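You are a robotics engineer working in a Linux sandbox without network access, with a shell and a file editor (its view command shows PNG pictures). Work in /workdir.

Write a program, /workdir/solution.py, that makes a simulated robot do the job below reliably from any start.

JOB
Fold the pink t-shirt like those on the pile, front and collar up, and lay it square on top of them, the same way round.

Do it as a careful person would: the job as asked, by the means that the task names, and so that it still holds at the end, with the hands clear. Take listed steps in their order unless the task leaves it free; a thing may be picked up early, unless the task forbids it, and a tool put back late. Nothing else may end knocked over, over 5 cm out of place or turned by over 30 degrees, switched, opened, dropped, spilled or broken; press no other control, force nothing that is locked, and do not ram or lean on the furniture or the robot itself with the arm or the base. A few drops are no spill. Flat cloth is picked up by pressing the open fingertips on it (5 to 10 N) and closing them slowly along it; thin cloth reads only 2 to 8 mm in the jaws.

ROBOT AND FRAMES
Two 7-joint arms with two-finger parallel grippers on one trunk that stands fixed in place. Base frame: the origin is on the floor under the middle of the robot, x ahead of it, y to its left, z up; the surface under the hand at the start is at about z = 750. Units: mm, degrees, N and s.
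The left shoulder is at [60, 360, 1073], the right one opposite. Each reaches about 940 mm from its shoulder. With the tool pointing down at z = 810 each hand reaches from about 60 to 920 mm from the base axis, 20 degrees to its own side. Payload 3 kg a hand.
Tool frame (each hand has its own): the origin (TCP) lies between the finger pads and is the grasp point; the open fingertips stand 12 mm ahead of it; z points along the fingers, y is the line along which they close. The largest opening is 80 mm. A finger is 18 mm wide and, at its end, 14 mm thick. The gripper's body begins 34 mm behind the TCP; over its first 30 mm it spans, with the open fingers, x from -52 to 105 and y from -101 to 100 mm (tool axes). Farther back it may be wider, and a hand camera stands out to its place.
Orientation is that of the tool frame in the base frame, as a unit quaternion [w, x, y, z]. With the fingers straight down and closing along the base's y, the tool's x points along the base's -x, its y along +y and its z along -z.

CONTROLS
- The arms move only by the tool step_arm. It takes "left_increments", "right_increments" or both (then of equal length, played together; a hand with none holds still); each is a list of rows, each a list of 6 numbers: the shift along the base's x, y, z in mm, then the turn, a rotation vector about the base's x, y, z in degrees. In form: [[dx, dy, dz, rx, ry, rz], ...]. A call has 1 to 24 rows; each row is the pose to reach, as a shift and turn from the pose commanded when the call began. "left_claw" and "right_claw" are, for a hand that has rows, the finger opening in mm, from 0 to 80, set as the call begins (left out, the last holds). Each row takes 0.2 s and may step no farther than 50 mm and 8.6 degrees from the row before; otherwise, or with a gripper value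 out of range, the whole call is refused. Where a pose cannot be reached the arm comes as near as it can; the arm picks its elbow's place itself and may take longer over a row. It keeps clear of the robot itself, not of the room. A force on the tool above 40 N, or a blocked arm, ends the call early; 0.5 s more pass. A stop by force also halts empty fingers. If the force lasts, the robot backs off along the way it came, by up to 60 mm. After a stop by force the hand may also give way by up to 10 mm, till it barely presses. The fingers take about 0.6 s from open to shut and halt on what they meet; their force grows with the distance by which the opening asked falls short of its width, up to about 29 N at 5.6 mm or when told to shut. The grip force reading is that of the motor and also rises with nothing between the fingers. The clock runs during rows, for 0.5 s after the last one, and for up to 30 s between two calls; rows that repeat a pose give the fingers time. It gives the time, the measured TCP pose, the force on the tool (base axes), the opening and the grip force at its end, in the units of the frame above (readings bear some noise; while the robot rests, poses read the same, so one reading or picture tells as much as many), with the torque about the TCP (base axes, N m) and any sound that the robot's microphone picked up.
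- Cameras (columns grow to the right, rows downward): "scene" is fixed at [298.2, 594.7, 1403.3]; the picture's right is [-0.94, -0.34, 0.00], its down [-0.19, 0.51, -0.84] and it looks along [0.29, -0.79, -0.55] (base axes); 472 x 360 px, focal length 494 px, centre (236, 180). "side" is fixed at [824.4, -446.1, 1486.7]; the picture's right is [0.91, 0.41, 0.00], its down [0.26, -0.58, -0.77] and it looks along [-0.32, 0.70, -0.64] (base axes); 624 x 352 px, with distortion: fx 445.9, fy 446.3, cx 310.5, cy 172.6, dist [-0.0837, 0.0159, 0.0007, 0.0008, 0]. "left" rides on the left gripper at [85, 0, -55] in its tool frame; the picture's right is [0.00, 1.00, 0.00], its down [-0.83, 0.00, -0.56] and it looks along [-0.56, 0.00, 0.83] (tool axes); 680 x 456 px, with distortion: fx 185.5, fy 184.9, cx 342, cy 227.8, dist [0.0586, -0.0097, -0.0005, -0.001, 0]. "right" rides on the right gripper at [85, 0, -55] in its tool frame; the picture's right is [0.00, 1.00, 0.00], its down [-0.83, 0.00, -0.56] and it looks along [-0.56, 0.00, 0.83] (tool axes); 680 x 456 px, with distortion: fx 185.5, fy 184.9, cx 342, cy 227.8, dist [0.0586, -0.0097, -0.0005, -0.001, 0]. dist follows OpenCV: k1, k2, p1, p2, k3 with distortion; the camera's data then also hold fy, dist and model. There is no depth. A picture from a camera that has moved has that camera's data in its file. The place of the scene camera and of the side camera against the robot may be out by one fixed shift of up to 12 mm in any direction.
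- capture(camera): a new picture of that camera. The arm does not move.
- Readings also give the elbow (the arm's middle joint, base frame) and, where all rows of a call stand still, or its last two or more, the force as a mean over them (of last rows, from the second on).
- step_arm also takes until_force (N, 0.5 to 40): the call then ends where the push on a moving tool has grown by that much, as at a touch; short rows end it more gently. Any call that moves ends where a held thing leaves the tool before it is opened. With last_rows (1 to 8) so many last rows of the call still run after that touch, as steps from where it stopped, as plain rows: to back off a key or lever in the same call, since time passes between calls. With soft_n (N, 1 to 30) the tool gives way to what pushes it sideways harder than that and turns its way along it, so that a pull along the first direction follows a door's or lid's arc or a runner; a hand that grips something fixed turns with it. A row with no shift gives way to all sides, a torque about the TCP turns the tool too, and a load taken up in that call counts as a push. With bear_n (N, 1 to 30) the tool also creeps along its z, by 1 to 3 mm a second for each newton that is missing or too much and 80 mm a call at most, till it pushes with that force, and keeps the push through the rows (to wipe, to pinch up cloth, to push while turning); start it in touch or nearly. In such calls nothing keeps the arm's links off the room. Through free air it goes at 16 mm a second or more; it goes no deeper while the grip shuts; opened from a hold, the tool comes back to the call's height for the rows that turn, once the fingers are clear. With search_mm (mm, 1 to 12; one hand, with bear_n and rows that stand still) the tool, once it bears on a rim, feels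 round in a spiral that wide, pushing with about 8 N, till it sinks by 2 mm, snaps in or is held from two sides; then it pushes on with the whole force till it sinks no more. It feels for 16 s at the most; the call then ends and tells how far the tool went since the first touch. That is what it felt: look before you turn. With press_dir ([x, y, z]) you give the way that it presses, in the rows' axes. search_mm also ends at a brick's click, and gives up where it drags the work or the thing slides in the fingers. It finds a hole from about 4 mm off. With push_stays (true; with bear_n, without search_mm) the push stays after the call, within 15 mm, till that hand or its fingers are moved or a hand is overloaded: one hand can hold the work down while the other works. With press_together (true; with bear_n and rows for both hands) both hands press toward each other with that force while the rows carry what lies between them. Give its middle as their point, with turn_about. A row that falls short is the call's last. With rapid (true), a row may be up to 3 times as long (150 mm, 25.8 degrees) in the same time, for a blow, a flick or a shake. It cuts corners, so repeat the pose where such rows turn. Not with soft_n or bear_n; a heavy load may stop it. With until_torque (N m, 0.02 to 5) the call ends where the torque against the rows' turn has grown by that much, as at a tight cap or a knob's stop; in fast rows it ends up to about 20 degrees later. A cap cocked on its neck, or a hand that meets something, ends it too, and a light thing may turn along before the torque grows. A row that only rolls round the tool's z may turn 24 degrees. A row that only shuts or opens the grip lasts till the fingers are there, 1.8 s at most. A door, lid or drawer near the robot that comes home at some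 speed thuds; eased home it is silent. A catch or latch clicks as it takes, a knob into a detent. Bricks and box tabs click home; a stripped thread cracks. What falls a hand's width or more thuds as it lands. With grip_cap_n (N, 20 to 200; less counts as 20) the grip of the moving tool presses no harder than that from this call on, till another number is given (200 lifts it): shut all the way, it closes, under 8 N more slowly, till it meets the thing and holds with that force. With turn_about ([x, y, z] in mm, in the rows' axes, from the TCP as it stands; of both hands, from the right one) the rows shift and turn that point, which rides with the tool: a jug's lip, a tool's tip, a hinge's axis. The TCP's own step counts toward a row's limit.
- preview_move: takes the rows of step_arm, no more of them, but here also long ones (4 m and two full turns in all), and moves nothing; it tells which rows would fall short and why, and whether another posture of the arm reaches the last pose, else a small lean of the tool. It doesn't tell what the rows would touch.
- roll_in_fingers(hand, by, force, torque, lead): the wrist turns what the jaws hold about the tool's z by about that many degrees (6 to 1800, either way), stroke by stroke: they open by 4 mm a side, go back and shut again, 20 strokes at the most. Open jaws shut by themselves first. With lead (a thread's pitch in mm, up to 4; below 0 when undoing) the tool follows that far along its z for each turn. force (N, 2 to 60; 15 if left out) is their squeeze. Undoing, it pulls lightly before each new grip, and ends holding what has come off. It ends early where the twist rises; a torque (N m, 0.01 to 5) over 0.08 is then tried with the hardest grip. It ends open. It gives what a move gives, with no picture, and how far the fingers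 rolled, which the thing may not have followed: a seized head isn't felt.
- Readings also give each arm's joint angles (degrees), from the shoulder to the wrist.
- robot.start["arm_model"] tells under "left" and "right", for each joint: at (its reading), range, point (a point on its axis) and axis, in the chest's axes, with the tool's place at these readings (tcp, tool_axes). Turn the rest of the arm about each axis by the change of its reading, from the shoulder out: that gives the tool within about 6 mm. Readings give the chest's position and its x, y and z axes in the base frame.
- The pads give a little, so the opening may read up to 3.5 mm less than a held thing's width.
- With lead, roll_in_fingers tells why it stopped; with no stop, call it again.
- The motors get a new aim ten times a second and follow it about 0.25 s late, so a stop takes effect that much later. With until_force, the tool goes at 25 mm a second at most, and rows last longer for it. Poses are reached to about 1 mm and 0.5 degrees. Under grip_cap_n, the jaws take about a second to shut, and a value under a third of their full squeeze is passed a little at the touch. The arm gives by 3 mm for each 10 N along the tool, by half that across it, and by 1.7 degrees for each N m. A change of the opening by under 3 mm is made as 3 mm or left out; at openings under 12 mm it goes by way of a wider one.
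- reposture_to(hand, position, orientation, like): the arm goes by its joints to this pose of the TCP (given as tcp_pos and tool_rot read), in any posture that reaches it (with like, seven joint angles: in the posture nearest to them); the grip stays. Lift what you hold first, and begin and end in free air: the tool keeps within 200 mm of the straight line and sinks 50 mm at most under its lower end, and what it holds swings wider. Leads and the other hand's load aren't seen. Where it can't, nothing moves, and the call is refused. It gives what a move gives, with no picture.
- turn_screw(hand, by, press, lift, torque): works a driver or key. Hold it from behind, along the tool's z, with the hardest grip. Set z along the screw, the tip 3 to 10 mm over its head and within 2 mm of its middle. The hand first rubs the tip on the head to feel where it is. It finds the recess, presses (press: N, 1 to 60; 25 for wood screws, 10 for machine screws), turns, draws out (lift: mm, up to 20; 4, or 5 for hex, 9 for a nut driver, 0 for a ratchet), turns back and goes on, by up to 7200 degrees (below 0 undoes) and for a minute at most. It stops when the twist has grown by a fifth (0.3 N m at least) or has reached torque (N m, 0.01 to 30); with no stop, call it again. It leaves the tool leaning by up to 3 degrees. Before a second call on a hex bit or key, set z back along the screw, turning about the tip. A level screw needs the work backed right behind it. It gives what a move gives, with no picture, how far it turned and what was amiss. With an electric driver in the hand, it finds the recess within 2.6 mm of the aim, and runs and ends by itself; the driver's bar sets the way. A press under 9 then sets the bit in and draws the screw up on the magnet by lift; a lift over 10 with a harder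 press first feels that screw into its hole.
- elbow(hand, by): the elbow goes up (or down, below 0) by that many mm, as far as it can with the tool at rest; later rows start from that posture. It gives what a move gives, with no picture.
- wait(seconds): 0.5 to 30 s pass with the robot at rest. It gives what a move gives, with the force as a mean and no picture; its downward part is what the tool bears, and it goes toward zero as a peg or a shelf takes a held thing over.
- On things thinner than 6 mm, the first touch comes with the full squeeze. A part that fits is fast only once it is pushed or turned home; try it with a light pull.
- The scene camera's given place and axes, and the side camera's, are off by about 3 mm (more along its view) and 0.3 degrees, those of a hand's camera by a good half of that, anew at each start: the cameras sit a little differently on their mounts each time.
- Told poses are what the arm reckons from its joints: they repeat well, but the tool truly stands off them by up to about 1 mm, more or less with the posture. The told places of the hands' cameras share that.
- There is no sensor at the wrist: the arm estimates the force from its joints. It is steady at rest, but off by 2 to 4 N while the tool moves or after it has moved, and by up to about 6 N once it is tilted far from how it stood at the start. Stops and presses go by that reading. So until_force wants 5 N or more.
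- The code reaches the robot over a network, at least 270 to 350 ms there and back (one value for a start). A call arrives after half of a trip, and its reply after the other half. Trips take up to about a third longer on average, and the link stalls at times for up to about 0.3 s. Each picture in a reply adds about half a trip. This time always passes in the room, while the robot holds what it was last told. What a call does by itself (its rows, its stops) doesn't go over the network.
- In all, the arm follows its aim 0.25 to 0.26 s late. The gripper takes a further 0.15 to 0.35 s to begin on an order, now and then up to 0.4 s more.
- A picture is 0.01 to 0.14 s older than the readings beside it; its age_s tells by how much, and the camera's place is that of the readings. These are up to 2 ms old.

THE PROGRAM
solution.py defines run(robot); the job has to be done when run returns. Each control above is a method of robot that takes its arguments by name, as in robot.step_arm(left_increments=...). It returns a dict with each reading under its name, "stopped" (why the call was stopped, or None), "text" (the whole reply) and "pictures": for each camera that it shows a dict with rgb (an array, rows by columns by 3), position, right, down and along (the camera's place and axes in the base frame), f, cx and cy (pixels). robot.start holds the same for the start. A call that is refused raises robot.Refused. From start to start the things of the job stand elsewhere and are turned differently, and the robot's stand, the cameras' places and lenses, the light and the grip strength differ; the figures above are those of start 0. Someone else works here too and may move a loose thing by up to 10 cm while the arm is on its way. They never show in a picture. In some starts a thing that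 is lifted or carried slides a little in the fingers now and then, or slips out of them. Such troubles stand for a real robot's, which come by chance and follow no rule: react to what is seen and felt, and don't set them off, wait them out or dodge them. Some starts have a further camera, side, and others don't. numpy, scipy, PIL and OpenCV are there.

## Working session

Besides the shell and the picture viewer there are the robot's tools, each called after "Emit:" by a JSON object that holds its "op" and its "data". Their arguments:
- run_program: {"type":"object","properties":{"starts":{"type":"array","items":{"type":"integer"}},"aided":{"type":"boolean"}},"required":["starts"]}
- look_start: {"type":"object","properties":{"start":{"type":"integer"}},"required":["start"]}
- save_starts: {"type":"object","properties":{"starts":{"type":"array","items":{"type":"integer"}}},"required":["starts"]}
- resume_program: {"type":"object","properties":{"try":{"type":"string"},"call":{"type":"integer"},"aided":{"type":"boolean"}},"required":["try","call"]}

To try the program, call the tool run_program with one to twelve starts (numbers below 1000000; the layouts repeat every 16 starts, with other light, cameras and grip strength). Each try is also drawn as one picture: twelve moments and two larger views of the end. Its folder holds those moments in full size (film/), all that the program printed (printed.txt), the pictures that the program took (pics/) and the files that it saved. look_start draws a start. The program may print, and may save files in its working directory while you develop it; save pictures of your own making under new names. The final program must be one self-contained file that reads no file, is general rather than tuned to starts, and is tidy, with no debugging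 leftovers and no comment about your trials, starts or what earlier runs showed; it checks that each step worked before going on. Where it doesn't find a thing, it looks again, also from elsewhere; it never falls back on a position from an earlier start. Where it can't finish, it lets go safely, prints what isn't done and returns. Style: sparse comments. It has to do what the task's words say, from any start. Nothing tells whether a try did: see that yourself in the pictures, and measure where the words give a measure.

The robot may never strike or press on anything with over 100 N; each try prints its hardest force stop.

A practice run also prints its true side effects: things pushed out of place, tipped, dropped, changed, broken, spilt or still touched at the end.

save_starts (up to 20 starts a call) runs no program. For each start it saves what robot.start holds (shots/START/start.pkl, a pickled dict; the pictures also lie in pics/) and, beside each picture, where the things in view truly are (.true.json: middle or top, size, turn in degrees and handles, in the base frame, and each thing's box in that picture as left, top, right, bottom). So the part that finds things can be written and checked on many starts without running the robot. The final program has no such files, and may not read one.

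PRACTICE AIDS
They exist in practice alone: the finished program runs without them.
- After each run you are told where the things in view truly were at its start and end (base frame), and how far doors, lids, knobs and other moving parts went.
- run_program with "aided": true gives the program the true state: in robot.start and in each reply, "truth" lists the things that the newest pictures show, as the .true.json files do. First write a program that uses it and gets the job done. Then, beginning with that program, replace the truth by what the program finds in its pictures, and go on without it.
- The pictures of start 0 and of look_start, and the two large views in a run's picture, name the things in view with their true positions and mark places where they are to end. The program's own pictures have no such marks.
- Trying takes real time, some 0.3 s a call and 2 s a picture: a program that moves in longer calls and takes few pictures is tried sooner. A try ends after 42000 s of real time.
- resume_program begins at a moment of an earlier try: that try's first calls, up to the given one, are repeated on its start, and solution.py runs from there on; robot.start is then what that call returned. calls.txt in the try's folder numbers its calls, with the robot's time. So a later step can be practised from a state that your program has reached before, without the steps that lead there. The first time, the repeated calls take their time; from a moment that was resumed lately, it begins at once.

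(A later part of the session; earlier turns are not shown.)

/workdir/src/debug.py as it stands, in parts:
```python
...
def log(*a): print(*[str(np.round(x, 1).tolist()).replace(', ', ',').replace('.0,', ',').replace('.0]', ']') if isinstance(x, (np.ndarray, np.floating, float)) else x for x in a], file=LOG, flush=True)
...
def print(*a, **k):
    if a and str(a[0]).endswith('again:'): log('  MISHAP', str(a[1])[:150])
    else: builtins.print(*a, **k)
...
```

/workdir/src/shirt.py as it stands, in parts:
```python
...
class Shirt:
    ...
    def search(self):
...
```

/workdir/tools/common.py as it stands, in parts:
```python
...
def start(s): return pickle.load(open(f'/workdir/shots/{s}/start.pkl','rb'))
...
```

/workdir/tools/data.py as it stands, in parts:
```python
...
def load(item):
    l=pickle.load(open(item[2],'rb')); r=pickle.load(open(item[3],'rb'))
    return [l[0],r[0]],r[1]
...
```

```bash
cd /workdir; for s in 228 244; do echo == $s; sed -n '/FLAWS/,$p' runs/031_start$s/log.txt | grep -v "press<\|TRUNK\|place\|draw_pile" | sed 's/stopped in row.*: /STOP /; s/ j3=[-0-9]*//g' | cut -c1-170; done
```

```text
== 228
  FLAWS ['it is not smooth']
  MISHAP it is not smooth
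#81 pinch<pick_up t=201.3 +5.8 1r 129s l [680,136,814] f[-1,1,4] g4.3 
#82 pick_up<make_room t=204.3 +3.0 11r 43s l [679,136,1212] f[-2,1,0] g4.2 
#83 put_down<make_room t=207.6 +3.3 12r 32s l [494,356,812] f[-2,1,0] g4.2 | r [515,-23,1157] f[0,0,0] g79.7 
#84 look<let_go t=210.4 +2.8 6r 28s l [571,536,1161] f[-1,2,0] g46.1 | r [568,175,1155] f[1,2,0] g79.7 
#86 cap right [[512,307,752],[591,315,752],[574,304,768],[513,382,759]] neck [542,384,764] open 0.2 top 838.0
#87 view_from_above<find_pile t=214.8 +4.4 8r 2s l [774,165,1093] f[-3,0,0] g46.1 | r [710,-223,1156] f[0,0,0] g79.7 
  PILE [751.3,152.6] angle 47.3 LxW 210.4 176.0
#89 make_room t=216.8 +2.0 3r 1s l [712,534,1163] f[-1,1,0] g46.1 
#95 view_from_above<find_pile t=234.4 +4.0 12r 3s r [764,-133,1086] f[2,0,0] g79.7 
#96 cap right [[512,307,752],[591,315,752],[574,304,768],[513,382,759]] neck [542,384,764] open 0.2 top 838.0
  PILE [954,-53.5] angle 48.1 LxW 211.4 175.5
#97 look<make_room t=236.4 +2.0 3r 1s l [570,537,1162] f[0,1,0] g46.1 | r [569,172,1155] f[0,2,-1] g79.7 
#99 cap right [[512,307,752],[591,315,752],[574,304,768],[513,382,759]] neck [542,384,764] open 0.2 top 838.0
  SHIRT err 48.5 [428.2,405.8] 19.8 scale [86,86] crease [0,400] area 27.3
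#101 pinch<pick_up t=243.4 +2.8 1r 64s l [510,304,778] f[-1,2,6] g9.9 
#102 take_lowest_point<open_out t=250.3 +6.9 24r 113s l [440,478,892] f[-1,1,-1] g8.8 | r [655,79,1047] f[1,0,0] g59.7 
#103 cap right [[426,424,752],[399,448,768],[457,376,759],[470,480,751]] neck [460,454,786] open 0.14 top 918.0
#104 put_down<open_out t=255.3 +5.0 14r 72s l [530,220,812] f[-1,0,2] g8.5 | r [551,-162,1157] f[1,1,0] g59.7 
#105 look<let_go t=258.7 +3.4 6r 34s l [607,400,1162] f[-2,3,0] g45.4 | r [606,38,1156] f[1,1,0] g59.7 
#107 cap right [[569,166,752],[539,169,762],[663,208,759],[521,228,751]] neck [587,218,774] open 0.17 top 851.0
  SHIRT err 44.5 [496,107.7] 113.8 scale [86,86] crease [0,400] area 20.8
#109 pinch<pick_up t=264.6 +2.4 1r 49s r [494,249,775] f[0,-1,9] g8.8 
#110 take_lowest_point<open_out t=271.1 +6.5 24r 108s l [518,433,1093] f[-1,2,1] g59.5 | r [703,-44,986] f[1,0,-1] g6.6 
#111 take_lowest_point<open_out t=273.3 +2.2 3r 33s l [577,235,1052] f[-1,1,0] g59.5 | r [759,-139,888] f[0,0,0] g6.6 
#115 pinch<take_lowest_point t=283.2 +5.8 1r 92s l [733,38,765] f[-1,3,5] g4.6 
#116 take_lowest_point<open_out t=290.9 +7.7 24r 77s l [504,369,1006] f[-3,1,0] g4.5 | r [675,-135,1093] f[0,2,0] g60.3 
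#117 take_lowest_point<open_out t=293.3 +2.4 3r 23s l [440,479,892] f[-1,0,1] g4.5 | r [654,80,1046] f[0,1,0] g60.3 
#118 cap right [[622,76,752],[551,262,757],[436,486,900],[565,91,757]] neck [542,334,751] open 0.36 top 906.0
#120 pinch<take_lowest_point t=298.7 +1.5 1r 15s r [620,94,764] f[-2,-1,14] g3.4 
#121 stretch_and_lay<open_out t=301.7 +3.0 7r 32s l [562,586,1151] f[-2,1,1] g4.3 | r [351,222,1147] f[0,0,-1] g3.2 
#122 stretch_and_lay<open_out t=305.6 +3.9 12r 40s l [594,643,1151] f[-4,-3,-1] g4.2 | r [319,165,1147] f[2,4,-1] g3.2 STOP the force on the tool changed by as much as wa
#123 stretch_and_lay<open_out t=309.3 +3.7 10r 39s l [887,457,779] f[-1,0,-1] g4.2 | r [629,3,778] f[1,2,0] g3.2 
#124 look<let_go t=313.1 +3.8 9r 20s l [648,486,1162] f[-2,1,2] g45.6 | r [630,109,1162] f[0,1,1] g45.8 
#126 cap right [[618,21,764],[623,273,751],[922,434,763],[535,200,758]] neck [677,407,752] open 0.55 top 780.0
  SHIRT err 6.4 [766.9,238.8] 119.1 scale [97.7,97.7] crease [214,25] area 80.6
#128 pinch<lay_by_corners t=323.4 +5.8 1r 70s l [894,431,767] f[-2,-1,3] g6.4 | r [534,202,766] f[0,2,6] g5.4 
#129 stretch_and_lay<lay_by_corners t=326.2 +2.8 9r 58s l [558,580,1152] f[-2,-3,-1] g6.2 | r [355,228,1152] f[1,1,-1] g4.8 
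#130 stretch_and_lay<lay_by_corners t=328.0 +1.8 7r 35s l [570,600,1152] f[1,0,0] g6.1 | r [345,208,1152] f[0,0,0] g0.0 STOP the held thing left the tool; the commanded p
  MISHAP the cloth slipped out
#131 take_lowest_point<open_out t=335.2 +7.2 24r 105s l [462,442,930] f[0,0,-1] g5.0 | r [662,10,1068] f[0,0,-1] g59.8 
#132 take_lowest_point<open_out t=336.4 +1.2 1r 19s l [439,480,892] f[-2,2,-2] g5.0 | r [654,82,1052] f[1,0,2] g59.8 
#133 cap right [[583,105,757],[588,322,756],[446,463,877],[554,238,757]] neck [564,482,755] open 0.41 top 895.0
#135 pinch<take_lowest_point t=345.7 +5.8 1r 67s r [572,120,765] f[0,1,4] g4.3 
#136 stretch_and_lay<open_out t=348.5 +2.8 6r 46s l [552,572,1152] f[-2,0,0] g5.0 | r [360,240,1152] f[0,1,1] g4.2 
#137 stretch_and_lay<open_out t=352.3 +3.8 15r 48s l [583,627,1152] f[-2,2,0] g5.0 | r [329,184,1153] f[0,0,0] g0.0 STOP the force on the tool changed by as much as was a
  MISHAP the cloth slipped out
#138 set_down<recover t=354.5 +2.2 7r 20s l [663,545,1283] f[-2,2,0] g5.0 | r [600,144,1162] f[0,0,0] g0.0 
#139 set_down<recover t=357.1 +2.6 9r 25s l [663,546,873] f[-2,1,1] g5.0 | r [600,144,1162] f[-1,0,0] g0.0 
#140 set_down<recover t=359.1 +2.0 2r 19s l [663,546,912] f[0,2,0] g46.6 | r [601,144,1201] f[0,1,0] g45.8 
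#141 set_down<recover t=360.6 +1.5 2r 12s l [633,561,982] f[0,1,0] g46.6 
#142 set_down<recover t=362.1 +1.5 3r 2s r [583,46,1272] f[1,0,0] g45.8 
#143 look<recover t=364.3 +2.2 6r 1s l [608,400,1162] f[-1,2,1] g46.6 | r [607,40,1161] f[0,0,0] g45.8 
#145 cap right [[627,534,751],[713,590,779],[647,504,805],[709,601,752]] neck [663,513,812] open 0.16 top 856.0
  SHIRT err 48.3 [613.9,682] 87.6 scale [86,86] crease [0,400] area 23.5
#147 pinch<pick_up t=369.7 +2.2 1r 39s l [718,593,780] f[-1,-1,12] g8.5 
#148 take_lowest_point<open_out t=375.7 +6.0 24r 82s l [482,405,967] f[-3,-1,-1] g6.7 | r [667,-60,1083] f[1,-1,0] g59.8 
#149 take_lowest_point<open_out t=377.3 +1.6 2r 19s l [440,479,892] f[-1,0,0] g6.7 | r [654,83,1052] f[1,0,0] g59.8 
#150 cap right [[534,396,772],[418,348,759],[389,445,792],[480,509,789]] neck [391,482,804] open 0.2 top 908.0
#151 put_down<open_out t=381.4 +4.1 14r 50s l [530,219,812] f[-2,1,0] g6.2 | r [552,-160,1162] f[0,0,1] g59.8 
#152 look<let_go t=384.2 +2.8 6r 30s l [608,400,1162] f[-1,1,1] g46.2 | r [607,40,1162] f[1,1,0] g59.8 
#154 cap right [[580,280,753],[535,171,752],[563,139,753],[532,292,786]] neck [523,183,764] open 0.18 top 843.0
  SHIRT err 44.4 [634.6,234.3] 134.4 scale [86,86] crease [0,400] area 25.1
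#156 pinch<pick_up t=393.4 +5.8 1r 93s r [484,164,776] f[1,3,2] g7.5 
#157 take_lowest_point<open_out t=399.1 +5.7 24r 61s l [519,429,1093] f[-2,3,0] g60.3 | r [703,-41,992] f[0,0,0] g5.0 
#158 take_lowest_point<open_out t=401.2 +2.1 3r 21s l [578,234,1053] f[-1,2,0] g60.3 | r [759,-139,892] f[0,0,0] g5.0 
#162 pinch<take_lowest_point t=411.5 +5.8 1r 65s l [593,8,764] f[0,1,6] g5.0 
#163 take_lowest_point<open_out t=417.9 +6.4 24r 60s l [505,368,1005] f[-2,0,0] g4.8 | r [674,-132,1099] f[-1,-1,0] g60.5 
#164 take_lowest_point<open_out t=419.4 +1.5 3r 14s l [440,480,892] f[-2,0,0] g4.8 | r [653,84,1051] f[-1,0,-1] g60.5 
#165 cap right [[516,307,762],[657,106,752],[663,105,760],[434,491,885]] neck [606,349,765] open 0.36 top 895.0
#167 pinch<take_lowest_point t=428.7 +5.8 1r 61s r [655,114,766] f[0,1,7] g6.2 
#168 stretch_and_lay<open_out t=431.1 +2.4 7r 25s l [563,586,1152] f[-1,1,-2] g4.6 | r [352,223,1152] f[0,1,0] g4.8 
#169 stretch_and_lay<open_out t=434.1 +3.0 12r 26s l [584,624,1152] f[-4,-3,0] g4.6 | r [330,187,1152] f[1,3,0] g4.8 STOP the force on the tool changed by as much as was 
#170 stretch_and_lay<open_out t=437.6 +3.5 10r 34s l [876,437,778] f[-2,0,1] g4.6 | r [640,22,777] f[0,2,1] g4.8 
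#171 look<let_go t=441.4 +3.8 9r 13s l [648,485,1162] f[-2,2,0] g46.1 | r [631,110,1162] f[0,2,2] g45.9 
#173 cap right [[606,306,752],[649,22,761],[656,12,768],[888,435,757]] neck [740,239,752] open 0.43 top 789.0
  SHIRT err 14.6 [782.6,191.6] 215.9 scale [93.7,86] crease [116.7,10.6] area 62.5
#176 pinch<lay_by_corners t=452.1 +5.8 1r 52s l [607,294,765] f[-1,1,4] g5.6 | r [655,18,763] f[0,1,4] g4.5 
#177 stretch_and_lay<lay_by_corners t=454.6 +2.5 7r 23s l [522,518,1152] f[-1,1,2] g5.4 | r [392,292,1150] f[-1,1,-1] g4.2 
#178 stretch_and_lay<lay_by_corners t=457.6 +3.0 24r 25s l [550,566,1153] f[-1,0,1] g0.0 | r [364,242,1152] f[1,2,-1] g4.2 STOP the held thing left the tool; the commande
  MISHAP the cloth slipped out
#179 take_lowest_point<open_out t=464.6 +7.0 24r 59s l [557,301,1066] f[-1,0,-1] g59.8 | r [740,-105,925] f[-1,0,0] g4.0 
#180 take_lowest_point<open_out t=465.8 +1.2 1r 10s l [577,234,1051] f[-1,1,0] g59.8 | r [760,-138,892] f[1,0,-1] g4.0 
cap
== 244
  FLAWS ['it is not smooth']
  MISHAP it is not smooth
#91 pinch<pick_up t=232.7 +5.9 1r 129s l [691,128,813] f[1,1,4] g6.3 
#92 pick_up<make_room t=236.0 +3.3 11r 52s l [689,128,1212] f[0,0,-2] g5.2 
#93 put_down<make_room t=239.2 +3.2 12r 34s l [500,343,812] f[1,0,1] g5.2 | r [520,-36,1156] f[2,0,0] g80.1 
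#94 look<let_go t=242.5 +3.3 6r 31s l [580,522,1162] f[1,0,-1] g45.5 | r [574,162,1156] f[1,1,1] g80.1 
#96 cap right [[540,380,751],[563,278,751],[543,408,773],[529,322,763]] neck [624,377,752] open 0.2 top 823.0
#97 view_from_above<find_pile t=246.9 +4.4 8r 2s l [771,155,1092] f[1,0,-2] g45.5 | r [717,-235,1156] f[1,1,0] g80.1 
  PILE [760.9,140.9] angle 46.9 LxW 213.2 178.3
#99 make_room t=249.2 +2.3 3r 1s l [723,522,1163] f[1,0,0] g45.5 
#104 view_from_above<find_pile t=265.4 +3.3 12r 2s r [764,-135,1084] f[0,2,0] g80.1 
#105 cap right [[540,380,751],[563,278,751],[543,408,773],[529,322,763]] neck [624,377,752] open 0.2 top 823.0
  PILE [948.7,-52.3] angle 48.1 LxW 209.0 176.1
#106 look<make_room t=268.3 +2.9 3r 1s l [580,522,1162] f[1,0,0] g45.5 | r [579,158,1154] f[0,1,1] g80.1 
#108 cap right [[540,380,751],[563,278,751],[543,408,773],[529,322,763]] neck [624,377,752] open 0.2 top 823.0
  SHIRT err 45.4 [595.3,234] 167.2 scale [86,86] crease [0,400] area 25.9
#110 pinch<pick_up t=274.0 +2.2 1r 52s l [516,275,776] f[0,-1,4] g7.0 
#111 take_lowest_point<open_out t=280.3 +6.3 24r 82s l [440,480,891] f[1,0,-2] g6.3 | r [656,82,1043] f[1,2,0] g59.8 
#112 cap right [[413,442,752],[414,441,755],[494,454,763],[561,451,751]] neck [530,352,762] open 0.19 top 902.0
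#113 put_down<open_out t=285.2 +4.9 14r 55s l [530,220,812] f[1,0,0] g5.9 | r [552,-162,1154] f[0,0,1] g59.8 
#114 look<let_go t=288.6 +3.4 6r 35s l [608,399,1162] f[-1,0,-2] g45.8 | r [607,38,1154] f[1,0,2] g59.8 
#116 cap right [[564,159,752],[563,155,758],[564,248,764],[587,291,751]] neck [674,236,758] open 0.19 top 837.0
  SHIRT err 43.2 [629.7,112] 76.6 scale [86,86] crease [0,400] area 25.1
#122 pinch<pick_up t=299.9 +3.1 1r 72s r [541,246,778] f[1,0,13] g8.0 
#123 take_lowest_point<open_out t=306.4 +6.5 24r 103s l [519,432,1093] f[0,0,0] g59.8 | r [704,-43,983] f[2,0,0] g7.0 
#124 take_lowest_point<open_out t=308.0 +1.6 3r 21s l [578,233,1052] f[1,0,-1] g59.8 | r [760,-142,884] f[2,1,0] g7.0 
#126 put_down<open_out t=313.1 +5.1 15r 66s l [572,501,1161] f[1,0,-1] g59.8 | r [550,118,804] f[0,2,2] g6.6 
#127 look<let_go t=315.6 +2.5 6r 30s l [627,298,1162] f[0,-1,0] g59.8 | r [627,-63,1154] f[2,1,1] g45.5 
#129 cap right [[572,122,751],[583,80,751],[626,80,751],[613,174,751]] neck [582,203,766] open 0.18 top 848.0
  SHIRT err 46.0 [559.3,216.4] -35.7 scale [86,86] crease [0,400] area 25.9
#134 pinch<pick_up t=324.4 +2.2 1r 35s l [636,98,769] f[0,0,4] g8.4 
#135 take_lowest_point<open_out t=331.0 +6.6 23r 117s l [441,478,893] f[0,-1,0] g7.7 | r [655,78,1045] f[2,1,0] g59.5 
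#136 cap right [[518,296,756],[505,329,783],[425,444,808],[462,429,799]] neck [482,464,788] open 0.21 top 906.0
#138 pinch<take_lowest_point t=335.8 +1.6 1r 31s r [436,293,765] f[4,1,14] g3.1 
#139 take_lowest_point<open_out t=342.8 +7.0 24r 99s l [558,300,1066] f[1,0,-1] g60.2 | r [741,-107,917] f[2,0,2] g3.1 
#140 take_lowest_point<open_out t=344.6 +1.8 1r 25s l [578,235,1051] f[1,0,0] g60.2 | r [760,-139,885] f[0,1,1] g3.1 
#143 pinch<take_lowest_point t=350.1 +2.2 1r 37s l [624,210,766] f[1,0,6] g6.6 
#144 stretch_and_lay<open_out t=353.7 +3.6 9r 61s l [543,577,1152] f[0,0,-2] g5.9 | r [354,249,1144] f[1,1,1] g3.1 
#145 stretch_and_lay<open_out t=356.9 +3.2 15r 40s l [567,619,1152] f[-2,-3,-2] g5.9 | r [329,206,1144] f[3,4,1] g3.1 STOP the force on the tool changed by as much as was
#146 stretch_and_lay<open_out t=359.8 +2.9 10r 31s l [861,434,778] f[0,-2,0] g5.9 | r [638,45,778] f[1,2,0] g3.1 
#147 look<let_go t=364.1 +4.3 9r 17s l [637,497,1162] f[1,0,0] g46.2 | r [621,122,1162] f[1,1,1] g45.8 
#149 cap right [[611,214,751],[671,92,751],[569,361,755],[789,408,752]] neck [785,447,752] open 0.47 top 793.0
  SHIRT err 7.7 [764.7,245.2] 80.9 scale [96.6,86] crease [247.4,27.7] area 68.8
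#152 pinch<pick_up_corner t=370.6 +1.9 1r 11s r [640,55,762] f[-1,3,6] g3.8 
#153 take_lowest_point<open_out t=376.7 +6.1 24r 49s l [556,300,1066] f[1,-1,0] g60.2 | r [740,-108,925] f[1,1,1] g3.8 
#154 take_lowest_point<open_out t=377.8 +1.1 1r 8s l [575,235,1053] f[0,-1,0] g60.2 | r [759,-137,893] f[-1,3,2] g3.8 
#157 pinch<take_lowest_point t=383.9 +3.4 1r 26s l [563,208,764] f[1,0,2] g4.5 
#158 take_lowest_point<open_out t=390.2 +6.3 24r 48s l [502,370,1006] f[0,-1,0] g4.5 | r [674,-132,1098] f[2,0,1] g60.2 
#159 take_lowest_point<open_out t=391.8 +1.6 3r 13s l [438,482,893] f[1,0,-1] g4.5 | r [652,84,1050] f[1,1,0] g60.2 
#160 cap right [[588,217,756],[658,167,753],[465,389,751],[488,428,751]] neck [444,470,882] open 0.29 top 895.0
#162 pinch<take_lowest_point t=397.9 +2.6 1r 23s r [645,132,765] f[2,2,6] g3.8 
#163 stretch_and_lay<open_out t=400.2 +2.3 7r 23s l [547,593,1152] f[1,-1,-1] g4.2 | r [344,240,1152] f[1,1,-1] g3.8 
#164 stretch_and_lay<open_out t=403.4 +3.2 13r 32s l [570,632,1152] f[-2,-4,-1] g4.2 | r [321,199,1152] f[3,5,0] g3.8 STOP the force on the tool changed by as much as was
#165 stretch_and_lay<open_out t=406.4 +3.0 10r 33s l [866,445,778] f[0,0,-1] g4.2 | r [632,35,778] f[2,1,0] g3.8 
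#166 look<let_go t=409.6 +3.2 9r 18s l [638,496,1162] f[1,-1,-1] g45.8 | r [621,121,1163] f[3,2,0] g46.5 
#168 cap right [[547,208,756],[663,43,752],[655,342,756],[679,449,754]] neck [873,421,769] open 0.52 top 784.0
  SHIRT err 7.4 [762.6,232.6] 45.3 scale [102.9,86] crease [285.6,31.2] area 76.3
#170 pinch<lay_by_corners t=419.0 +5.8 1r 53s l [691,432,765] f[1,0,2] g4.9 | r [633,32,763] f[1,1,4] g4.9 
#171 stretch_and_lay<lay_by_corners t=422.1 +3.1 7r 28s l [544,580,1152] f[0,-1,1] g4.5 | r [351,250,1152] f[1,2,0] g4.5 
#172 stretch_and_lay<lay_by_corners t=425.8 +3.7 15r 30s l [578,642,1152] f[0,-1,0] g0.0 | r [317,188,1152] f[1,1,1] g4.5 STOP the held thing left the tool; the commanded
  MISHAP the cloth slipped out
#173 take_lowest_point<open_out t=432.1 +6.3 24r 55s l [557,298,1067] f[0,0,-1] g59.5 | r [741,-106,926] f[1,2,2] g4.2 
#174 take_lowest_point<open_out t=433.2 +1.1 1r 11s l [577,231,1051] f[1,1,-1] g59.5 | r [760,-142,891] f[1,0,-1] g4.2 
#177 pinch<take_lowest_point t=441.9 +5.8 1r 54s l [551,200,765] f[0,-1,4] g6.6 
#178 stretch_and_lay<open_out t=446.1 +4.2 9r 38s l [546,588,1152] f[0,0,-1] g4.9 | r [347,242,1152] f[1,1,2] g4.2 
#179 stretch_and_lay<open_out t=449.3 +3.2 13r 28s l [576,643,1152] f[0,-1,-1] g4.9 | r [316,187,1152] f[2,2,1] g0.0 STOP the held thing left the tool; the commanded pose
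  MISHAP the cloth slipped out
#180 set_down<recover t=452.5 +3.2 7r 27s l [654,542,1282] f[-1,0,-1] g4.9 | r [599,146,1162] f[2,2,1] g0.0 
#181 set_down<recover t=455.3 +2.8 9r 28s l [654,542,872] f[0,1,0] g4.9 | r [599,146,1162] f[1,0,1] g0.0 
#182 set_down<recover t=457.2 +1.9 2r 17s l [654,542,912] f[-1,-1,-1] g45.8 | r [599,146,1203] f[2,0,1] g46.5 
#183 set_down<recover t=458.5 +1.3 2r 6s l [624,558,982] f[2,0,-1] g45.8 
#184 set_down<recover t=460.2 +1.7 3r 1s r [582,48,1271] f[2,1,0] g46.5 
#185 look<recover t=463.0 +2.8 6r 2s l [627,302,1161] f[0,-1,0] g45.8 | r [626,-59,1162] f[2,1,0] g46.5 
#187 cap right [[630,531,752],[664,472,752],[591,547,751],[590,567,773]] neck [637,544,802] open 0.17 top 874.0
  SHIRT err 44.1 [557.1,451.8] -13.9 scale [86,86] crease [0,400] area 26.5
#189 pinch<pick_up t=469.3 +2.1 1r 34s l [611,560,779] f[0,-2,8] g9.4 
#190 take_lowest_point<open_out t=476.1 +6.8 24r 71s l [484,404,968] f[1,0,-1] g8.0 | r [668,-63,1083] f[2,2,2] g60.5 
cap
```

```bash
cd /workdir; python tools/story.py 031 228 190 480; cp v/a.png v/b.png; python tools/story.py 031 244 220 480; python -c "
import cv2,numpy as np
a=cv2.imread('v/a.png');b=cv2.imread('v/b.png');cv2.imwrite('v/a.png',np.vstack([b,a]))"
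```

```text
(no output)
```

View /workdir/v/a.png

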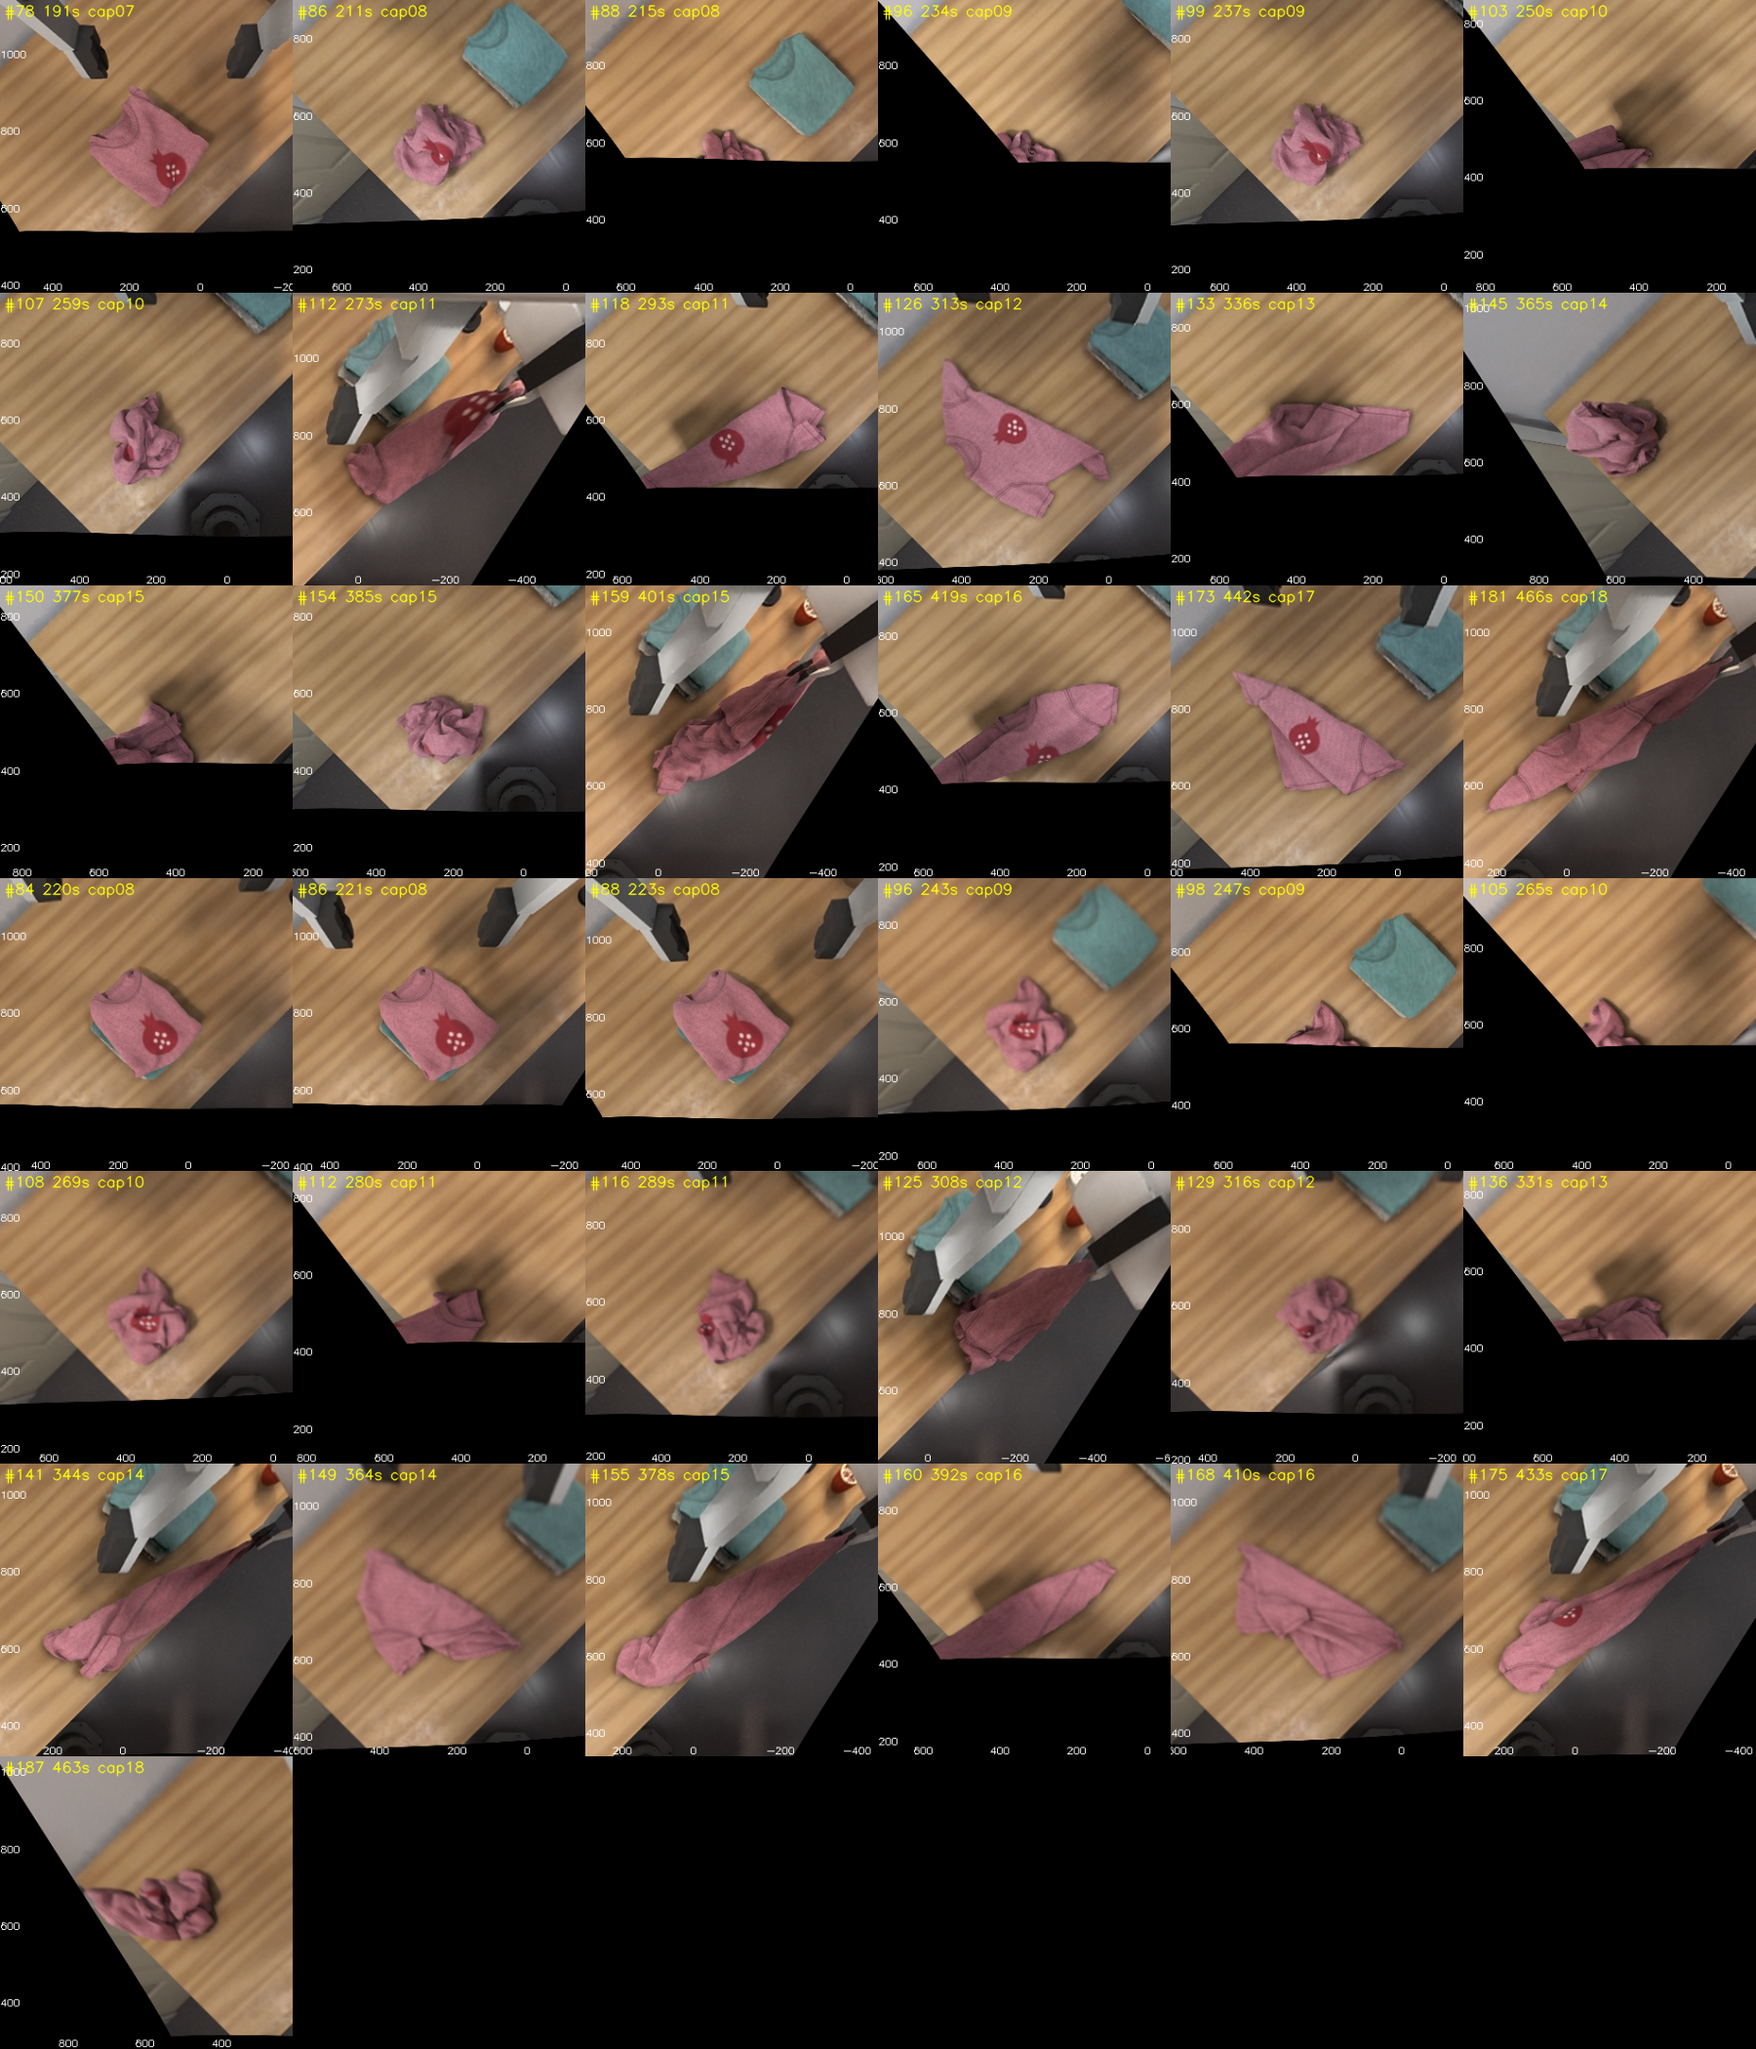

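```bash
cd /workdir; cat > tools/slips2.py <<'E'
import glob,re,numpy as np
rows=[];other=[]
for f in sorted(glob.glob('runs/02[013]_*/log.txt')+glob.glob('runs/031*/log.txt')):
    name=f.split('/')[1]; last={}; pin={}
    for l in open(f):
        m=re.match(r'#(\d+) (\S*) t=(\S+)',l)
        if not m: continue
        H={h:(np.array(eval(p)),np.array(eval(F)),float(g)) for h,p,F,g in re.findall(r'([lr]) (\[\S+\]) f(\[\S+\]) g(\S+)',l)}
        w=m.group(2)
        if w.startswith('pinch'): pin.update(H)
        lost=[h for h in H if h in last and 0.7<last[h][2]<12 and H[h][2]<0.7 and not w.startswith('pinch')]
        if w.startswith('stretch') and len(H)==2 and all(1130<H[h][0][2]<1170 and 1130<last[h][0][2]<1170 and last[h][2]<14 for h in H) and prev.startswith('stretch'):
            rows.append((name,m.group(1),w[16:],int(np.linalg.norm(last['l'][0]-last['r'][0])),int(np.linalg.norm(H['l'][0]-H['r'][0])),[last[h][2] for h in 'lr'],[int(np.linalg.norm(H[h][1])) for h in 'lr'],lost,'force' in l))
        elif lost: other.append((name,m.group(1),w,lost,last[lost[0]][2]))
        last.update(H); prev=w
print(len(rows),'stretches')
for r in rows:
    if r[7]: print(r)
print('other'); [print(o) for o in other]
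ok=[r for r in rows if not r[7]]
print('span ok',np.percentile([r[4] for r in ok],[5,25,50,75,95]),'no force stop',sum(not r[8] for r in ok))
print('force ok',np.percentile([max(r[6]) for r in ok],[5,25,50,75,95,100]))
E
python tools/slips2.py; grep -h "grip" runs/028_start204/printed.txt | head -3; python - <<'E'
import pickle,glob
s=pickle.load(open('/workdir/shots/0/start.pkl','rb')); print([k for k in s]); print(s.get('text','')[:1500])
E
```

```text
185 stretches
('020_start146', '111', 'lay_by_corners', 380, 443, [4.8, 4.1], [1, 0], ['l'], False)
('021_start161', '19', 'open_out', 420, 560, [4.4, 3.4], [1, 1], ['l'], False)
('021_start161', '33', 'lay_by_corners', 400, 520, [4.8, 5.1], [2, 1], ['r'], True)
('021_start162', '18', 'open_out', 414, 560, [3.4, 4.0], [1, 2], ['r'], False)
('023_start178', '19', 'open_out', 387, 550, [5.3, 5.3], [2, 2], ['r'], False)
('023_start180', '28', 'lay_by_corners', 421, 515, [3.8, 4.6], [1, 1], ['r'], True)
('023_start180', '34', 'open_out', 379, 489, [3.7, 5.1], [2, 1], ['r'], True)
('023_start180', '68', 'lay_by_corners', 399, 486, [6.2, 4.6], [1, 1], ['r'], True)
('023_start184', '28', 'lay_by_corners', 358, 409, [5.1, 4.7], [2, 1], ['r'], True)
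('031_start228', '130', 'lay_by_corners', 406, 451, [6.2, 4.8], [1, 0], ['r'], False)
('031_start228', '137', 'open_out', 383, 510, [5.0, 4.2], [2, 0], ['r'], True)
('031_start228', '178', 'lay_by_corners', 260, 373, [5.4, 4.2], [1, 2], ['l'], False)
('031_start244', '172', 'lay_by_corners', 382, 523, [4.5, 4.5], [1, 1], ['l'], False)
('031_start244', '179', 'open_out', 399, 524, [4.9, 4.2], [1, 3], ['r'], False)
('031_start312', '31', 'lay_by_corners', 419, 515, [4.1, 4.2], [2, 1], ['r'], False)
other
('020_start149', '28', 'stretch_and_lay<lay_by_corners', ['r'], 2.1)
('020_start153', '50', 'stretch_and_lay<lay_by_corners', ['r'], 3.4)
('021_start164', '29', 'stretch_and_lay<lay_by_corners', ['r'], 3.3)
('021_start164', '87', 'stretch_and_lay<lay_by_corners', ['r'], 3.3)
span ok [378.35 476.   498.   532.   558.  ] no force stop 41
force ok [2. 3. 4. 5. 6. 8.]
['stopped', 'text', 't', 'left_tcp_pos', 'left_tool_rot', 'left_force', 'left_wrist_torque', 'left_finger_gap', 'left_grip_force', 'left_joint angles', 'left_elbow', 'right_tcp_pos', 'right_tool_rot', 'right_force', 'right_wrist_torque', 'right_finger_gap', 'right_grip_force', 'right_joint angles', 'right_elbow', 'chest position', 'chest axes', 'pictures', 'arm_model']
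t: 0.0
left_tcp_pos: [553.6, 280.3, 1102.2]
left_tool_rot: [0.002, 0.0, 1.0, -0.001]
left_force: [0.0, 0.0, 0.0]
left_wrist_torque: [0.0, 0.0, 0.0]
left_finger_gap: 80.0
left_grip_force: 0.0
left_joint angles: [5.6, -9.6, 3.4, 124.8, 0.7, 64.5, 8.6]
left_elbow: [87.7, 351.9, 1397.9]
right_tcp_pos: [618.3, -301.5, 1040.1]
right_tool_rot: [0.0, 0.0, 1.0, 0.0]
right_force: [0.0, 0.0, 0.0]
right_wrist_torque: [0.0, 0.0, 0.0]
right_finger_gap: 80.0
right_grip_force: 0.0
right_joint angles: [4.6, 4.0, 1.4, 118.2, -0.1, 57.8, 6.1]
right_elbow: [163.9, -349.9, 1382.0]
chest position: [0.0, -0.0, 1073.1]
chest axes: [[1.0, 0.0, 0.0], [0.0, 1.0, 0.0], [0.0, 0.0, 1.0]]
```

```bash
cd /workdir; grep -H "" runs/025*/printed.txt runs/028*/printed.txt | sed 's/runs.//; s/.printed.txt//' | cut -c1-150 | uniq -c; grep -H "MISHAP" runs/02[13]*/log.txt | grep -v slipped | cut -c1-140 | uniq -c; sed -n '/^#66/,/^#68/p' runs/031_start260/log.txt | cut -c1-200
```

```text
      2 025_start193:Starting again: the cloth slipped out
      1 025_start196:Starting again: the cloth slipped out
      1 025_start196:Folding again: it is not smooth
      1 025_start196:Not done: the pink t-shirt could not be spread out for folding
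      1 025_start201:Folding again: it is not smooth
      4 025_start201:Starting again: the arms would meet
      1 025_start201:Not done: the arms cannot get at the pink t-shirt
      1 028_start204:Starting again: the cloth slipped out
      1 028_start205:Starting again: the cloth slipped out
      1 028_start208:Folding again: it is not square on the pile and it is not smooth
      1 028_start209:Folding again: it is not square on the pile and its collar is not in the middle
      1 028_start210:Folding again: it is not smooth and its collar is not in the middle
      1 028_start210:Starting again: the cloth slipped out
      1 028_start211:Folding again: it is not square on the pile
      2 028_start212:Starting again: the cloth slipped out
      1 028_start212:Folding again: it is not square on the pile and it is not smooth
      1 028_start212:Starting again: stopped in row 5 (right hand): the force on the tool passed its limit at 48 N (the readings are from after the stop); the
      2 028_start212:Starting again: the cloth slipped out
      1 028_start212:Not done: row 1 steps farther than a row can; nothing moved
      1 028_start213:Starting again: the cloth slipped out
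      1 runs/021_start165/log.txt:  MISHAP its size differs from the pile's and it is not square on the pile
      1 runs/021_start167/log.txt:  MISHAP stopped in row 9 (left hand): the force on the tool passed its limit at 66 N (the readings are from after
      1 runs/021_start167/log.txt:  MISHAP an arm fell short
      1 runs/021_start167/log.txt:  MISHAP stopped in row 9 (left hand): the arm was blocked (hand on the other arm); the commanded pose is now the 
      2 runs/021_start167/log.txt:  MISHAP an arm fell short
      1 runs/021_start167/log.txt:  MISHAP stopped in row 9 (left hand): the force on the tool passed its limit at 56 N (the readings are from after
      1 runs/021_start167/log.txt:  MISHAP stopped in row 4 (right hand): the force on the tool passed its limit at 54 N (the readings are from afte
      1 runs/021_start167/log.txt:  MISHAP an arm fell short
      1 runs/021_start170/log.txt:  MISHAP stopped in row 8 (right hand): the force on the tool passed its limit at 56 N (the readings are from afte
      1 runs/021_start170/log.txt:  MISHAP stopped in row 3 (right hand): the force on the tool passed its limit at 61 N (the readings are from afte
      1 runs/021_start170/log.txt:  MISHAP stopped in row 8 (left hand): the force on the tool passed its limit at 52 N (the readings are from after
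      1 runs/021_start170/log.txt:  MISHAP stopped in row 8 (right hand): the force on the tool passed its limit at 57 N (the readings are from afte
      1 runs/021_start170/log.txt:  MISHAP stopped in row 8 (left hand): the arm was blocked (hand on the other arm); the commanded pose is now the 
      1 runs/021_start170/log.txt:  MISHAP stopped in row 8 (left hand): the arm was blocked (arm near the other arm); the commanded pose is now the
      1 runs/023_start187/log.txt:  MISHAP stopped in row 3 (right hand): the force on the tool passed its limit at 45 N (the readings are from afte
#66 cap right [[860,189,756],[761,104,786],[585,388,769],[543,345,776]] neck [494,407,752] open 0.52 top 797.0
  SLAB [656.7,274.7] angle 137.9 LxW 416.6 182.7 over 11.6 fill 99.9
#67 press<pinch t=166.0 +5.4 11r 3s l [848,206,873] f[0,0,0] g41.6 j3=57 | r [746,95,868] f[-2,1,0] g41.6 j3=13 
  MISHAP an arm fell short
#68 set_down<recover t=167.8 +1.8 2r 1s l [849,206,914] f[0,0,-1] g45.8 j3=65 | r [746,96,908] f[-2,0,2] g45.8 j3=14 
```

```bash
cd /workdir; cat > tools/stretch.py <<'E'
import glob,re,numpy as np
rows=[]
for f in sorted(glob.glob('runs/02[013]_*/log.txt')+glob.glob('runs/031*/log.txt')):
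    name=f.split('/')[1].replace('_start','/'); last={}; L=open(f).read().split('\n'); prev=''; d0=0
    for i,l in enumerate(L):
        m=re.match(r'#(\d+) (\S*) t=(\S+)',l)
        if not m: continue
        H={h:(np.array(eval(p)),np.array(eval(F)),float(g)) for h,p,F,g in re.findall(r'([lr]) (\[\S+\]) f(\[\S+\]) g(\S+)',l)}
        w=m.group(2)
        if w.startswith('stretch') and len(H)==2 and all(1130<H[h][0][2]<1170 and 1130<last[h][0][2]<1170 and last[h][2]<14 for h in H) and prev.startswith('stretch'):
            lost=any(H[h][2]<0.7 for h in H); op=None; kind='chain'; held=''
            if not lost:
                for k,x in enumerate(L[i:i+8]):
                    mm=re.search(r'cap right (\S+) neck (\S+) open (\S+)',x)
                    if mm:
                        op=float(mm.group(3)); C=np.vstack([eval(mm.group(1)),eval(mm.group(2))])[:,:2]
                        P=[np.array(eval(p))[:2] for p in re.findall(r'[lr] (\[\S+\]) f',L[i+1] if L[i+1][0]=='#' else L[i+2])]
                        held=''.join(sorted('HhSsN'[np.argmin(np.linalg.norm(C-p,axis=1))] if np.linalg.norm(C-p,axis=1).min()<60 else '?' for p in P))
                        if 'corners' in w: kind=(re.findall(r'laid (\w+)',' '.join(L[i+k:i+k+3]))+['?'])[0]
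                        break
            u=H['l'][0]-H['r'][0]; u=u/np.linalg.norm(u)
            rows.append((kind,held,int(np.linalg.norm(H['l'][0]-H['r'][0])),round(float((H['r'][1]-H['l'][1])@u/2),1),'force' in l,op,name,m.group(1),lost))
        last.update(H); prev=w
import itertools
for k,g in itertools.groupby(sorted([r for r in rows if not r[-1] and r[5]],key=lambda r:(r[0],r[1].upper(),r[2])),key=lambda r:(r[0],r[1].upper())):
    print(k,' '.join('%d%s(%.0fN,%d%%)'%(r[2],'' if r[4] else '*',r[3],r[5]*100) for r in g))
E
python tools/stretch.py
```

```text
('?', '??') 486*(0N,28%) 517*(0N,32%)
('chain', '?H') 476(4N,47%) 504(2N,52%) 506(1N,49%) 513(1N,52%) 519(4N,50%) 522(3N,52%) 523(3N,45%) 528(4N,51%) 531(3N,53%) 532(5N,66%) 539(4N,52%) 546(4N,51%) 546(4N,62%) 559*(5N,70%)
('chain', '?S') 409(1N,30%) 450(4N,50%) 471(2N,43%) 488(3N,53%) 537(4N,57%) 543(4N,57%) 551(2N,63%) 553*(5N,64%) 557*(5N,63%) 558*(6N,60%)
('chain', 'HN') 380(2N,41%) 421(3N,44%) 422(2N,40%) 428(2N,47%) 435(4N,42%) 447(2N,56%)
('chain', 'HS') 424(3N,42%) 465(3N,56%) 475(1N,60%) 481(5N,54%) 483(2N,47%) 493(4N,47%) 493(3N,53%) 501(3N,52%) 505(4N,43%) 511(4N,37%) 513(3N,52%) 513(1N,52%) 516(5N,39%) 517(1N,52%) 519(4N,35%) 523(4N,61%) 525(4N,36%) 526(3N,57%) 527(3N,50%) 530(4N,56%) 534(6N,46%) 538(3N,51%) 538(3N,57%) 539(3N,41%) 540(2N,62%) 540(2N,40%) 544(4N,37%) 548(4N,64%) 549*(4N,57%) 549*(4N,56%) 549*(4N,53%) 549*(4N,55%) 550*(4N,60%) 550*(4N,62%) 550*(4N,62%) 551(4N,55%) 552*(5N,60%) 552*(2N,65%) 552*(4N,65%) 552*(3N,59%) 553(4N,57%) 553*(3N,56%) 554*(3N,57%) 558*(2N,61%) 558*(6N,53%) 558*(4N,52%) 559(4N,56%) 559*(2N,61%) 561*(4N,61%) 562*(4N,52%) 562*(4N,62%)
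('chain', 'NH') 448(4N,40%) 499(5N,52%)
('chain', 'SS') 462(3N,67%) 466(4N,71%) 467(4N,69%) 478(5N,38%) 503(2N,79%) 507(3N,37%) 516(4N,38%) 526(3N,75%)
('corners', '?H') 281(6N,75%)
('corners', 'HH') 310(3N,79%)
('corners', 'HS') 322(2N,59%) 363(4N,33%) 374(5N,78%)
('corners', 'NS') 300(3N,69%)
('corners', 'SH') 358(4N,89%)
('corners', 'SS') 377(2N,39%) 400(2N,39%) 406(6N,44%) 410(4N,67%)
('diagonal', '?H') 476(5N,51%)
('diagonal', '?S') 473(2N,54%) 476(3N,52%) 480(5N,51%) 501(4N,52%) 502(4N,55%) 525(4N,52%)
('diagonal', 'HS') 460(1N,50%) 474(3N,56%) 479(3N,53%) 483(3N,59%) 487(5N,54%) 492(5N,55%) 500(3N,45%) 532(1N,56%) 555(4N,56%)
('sleeves', '?S') 418(3N,72%) 421(5N,61%) 496(-0N,32%) 513(4N,67%) 520(1N,33%)
('sleeves', 'HN') 439(2N,35%)
('sleeves', 'HS') 479*(3N,35%)
('sleeves', 'SS') 361(4N,42%) 404(-0N,62%) 411(3N,51%) 453(5N,68%) 460(5N,63%) 469(3N,74%) 474(3N,68%) 475(2N,70%) 477(2N,70%) 477(3N,69%) 478(3N,67%) 478(6N,70%) 478*(2N,64%) 479(3N,75%) 479*(3N,70%) 479*(3N,71%) 479*(4N,68%) 479*(2N,67%) 480(1N,72%) 480*(2N,69%) 480*(3N,72%) 480*(1N,72%) 480*(4N,69%) 480*(4N,71%) 480*(1N,73%) 481(3N,72%) 481*(1N,67%) 485(4N,69%) 485(5N,68%) 488(3N,66%) 489(4N,69%) 496*(4N,69%) 497(5N,69%) 498(3N,66%) 498*(5N,63%) 499(2N,74%) 503(4N,70%) 505(3N,68%) 505(6N,69%) 510(2N,66%) 513(4N,73%) 514(4N,68%)
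```

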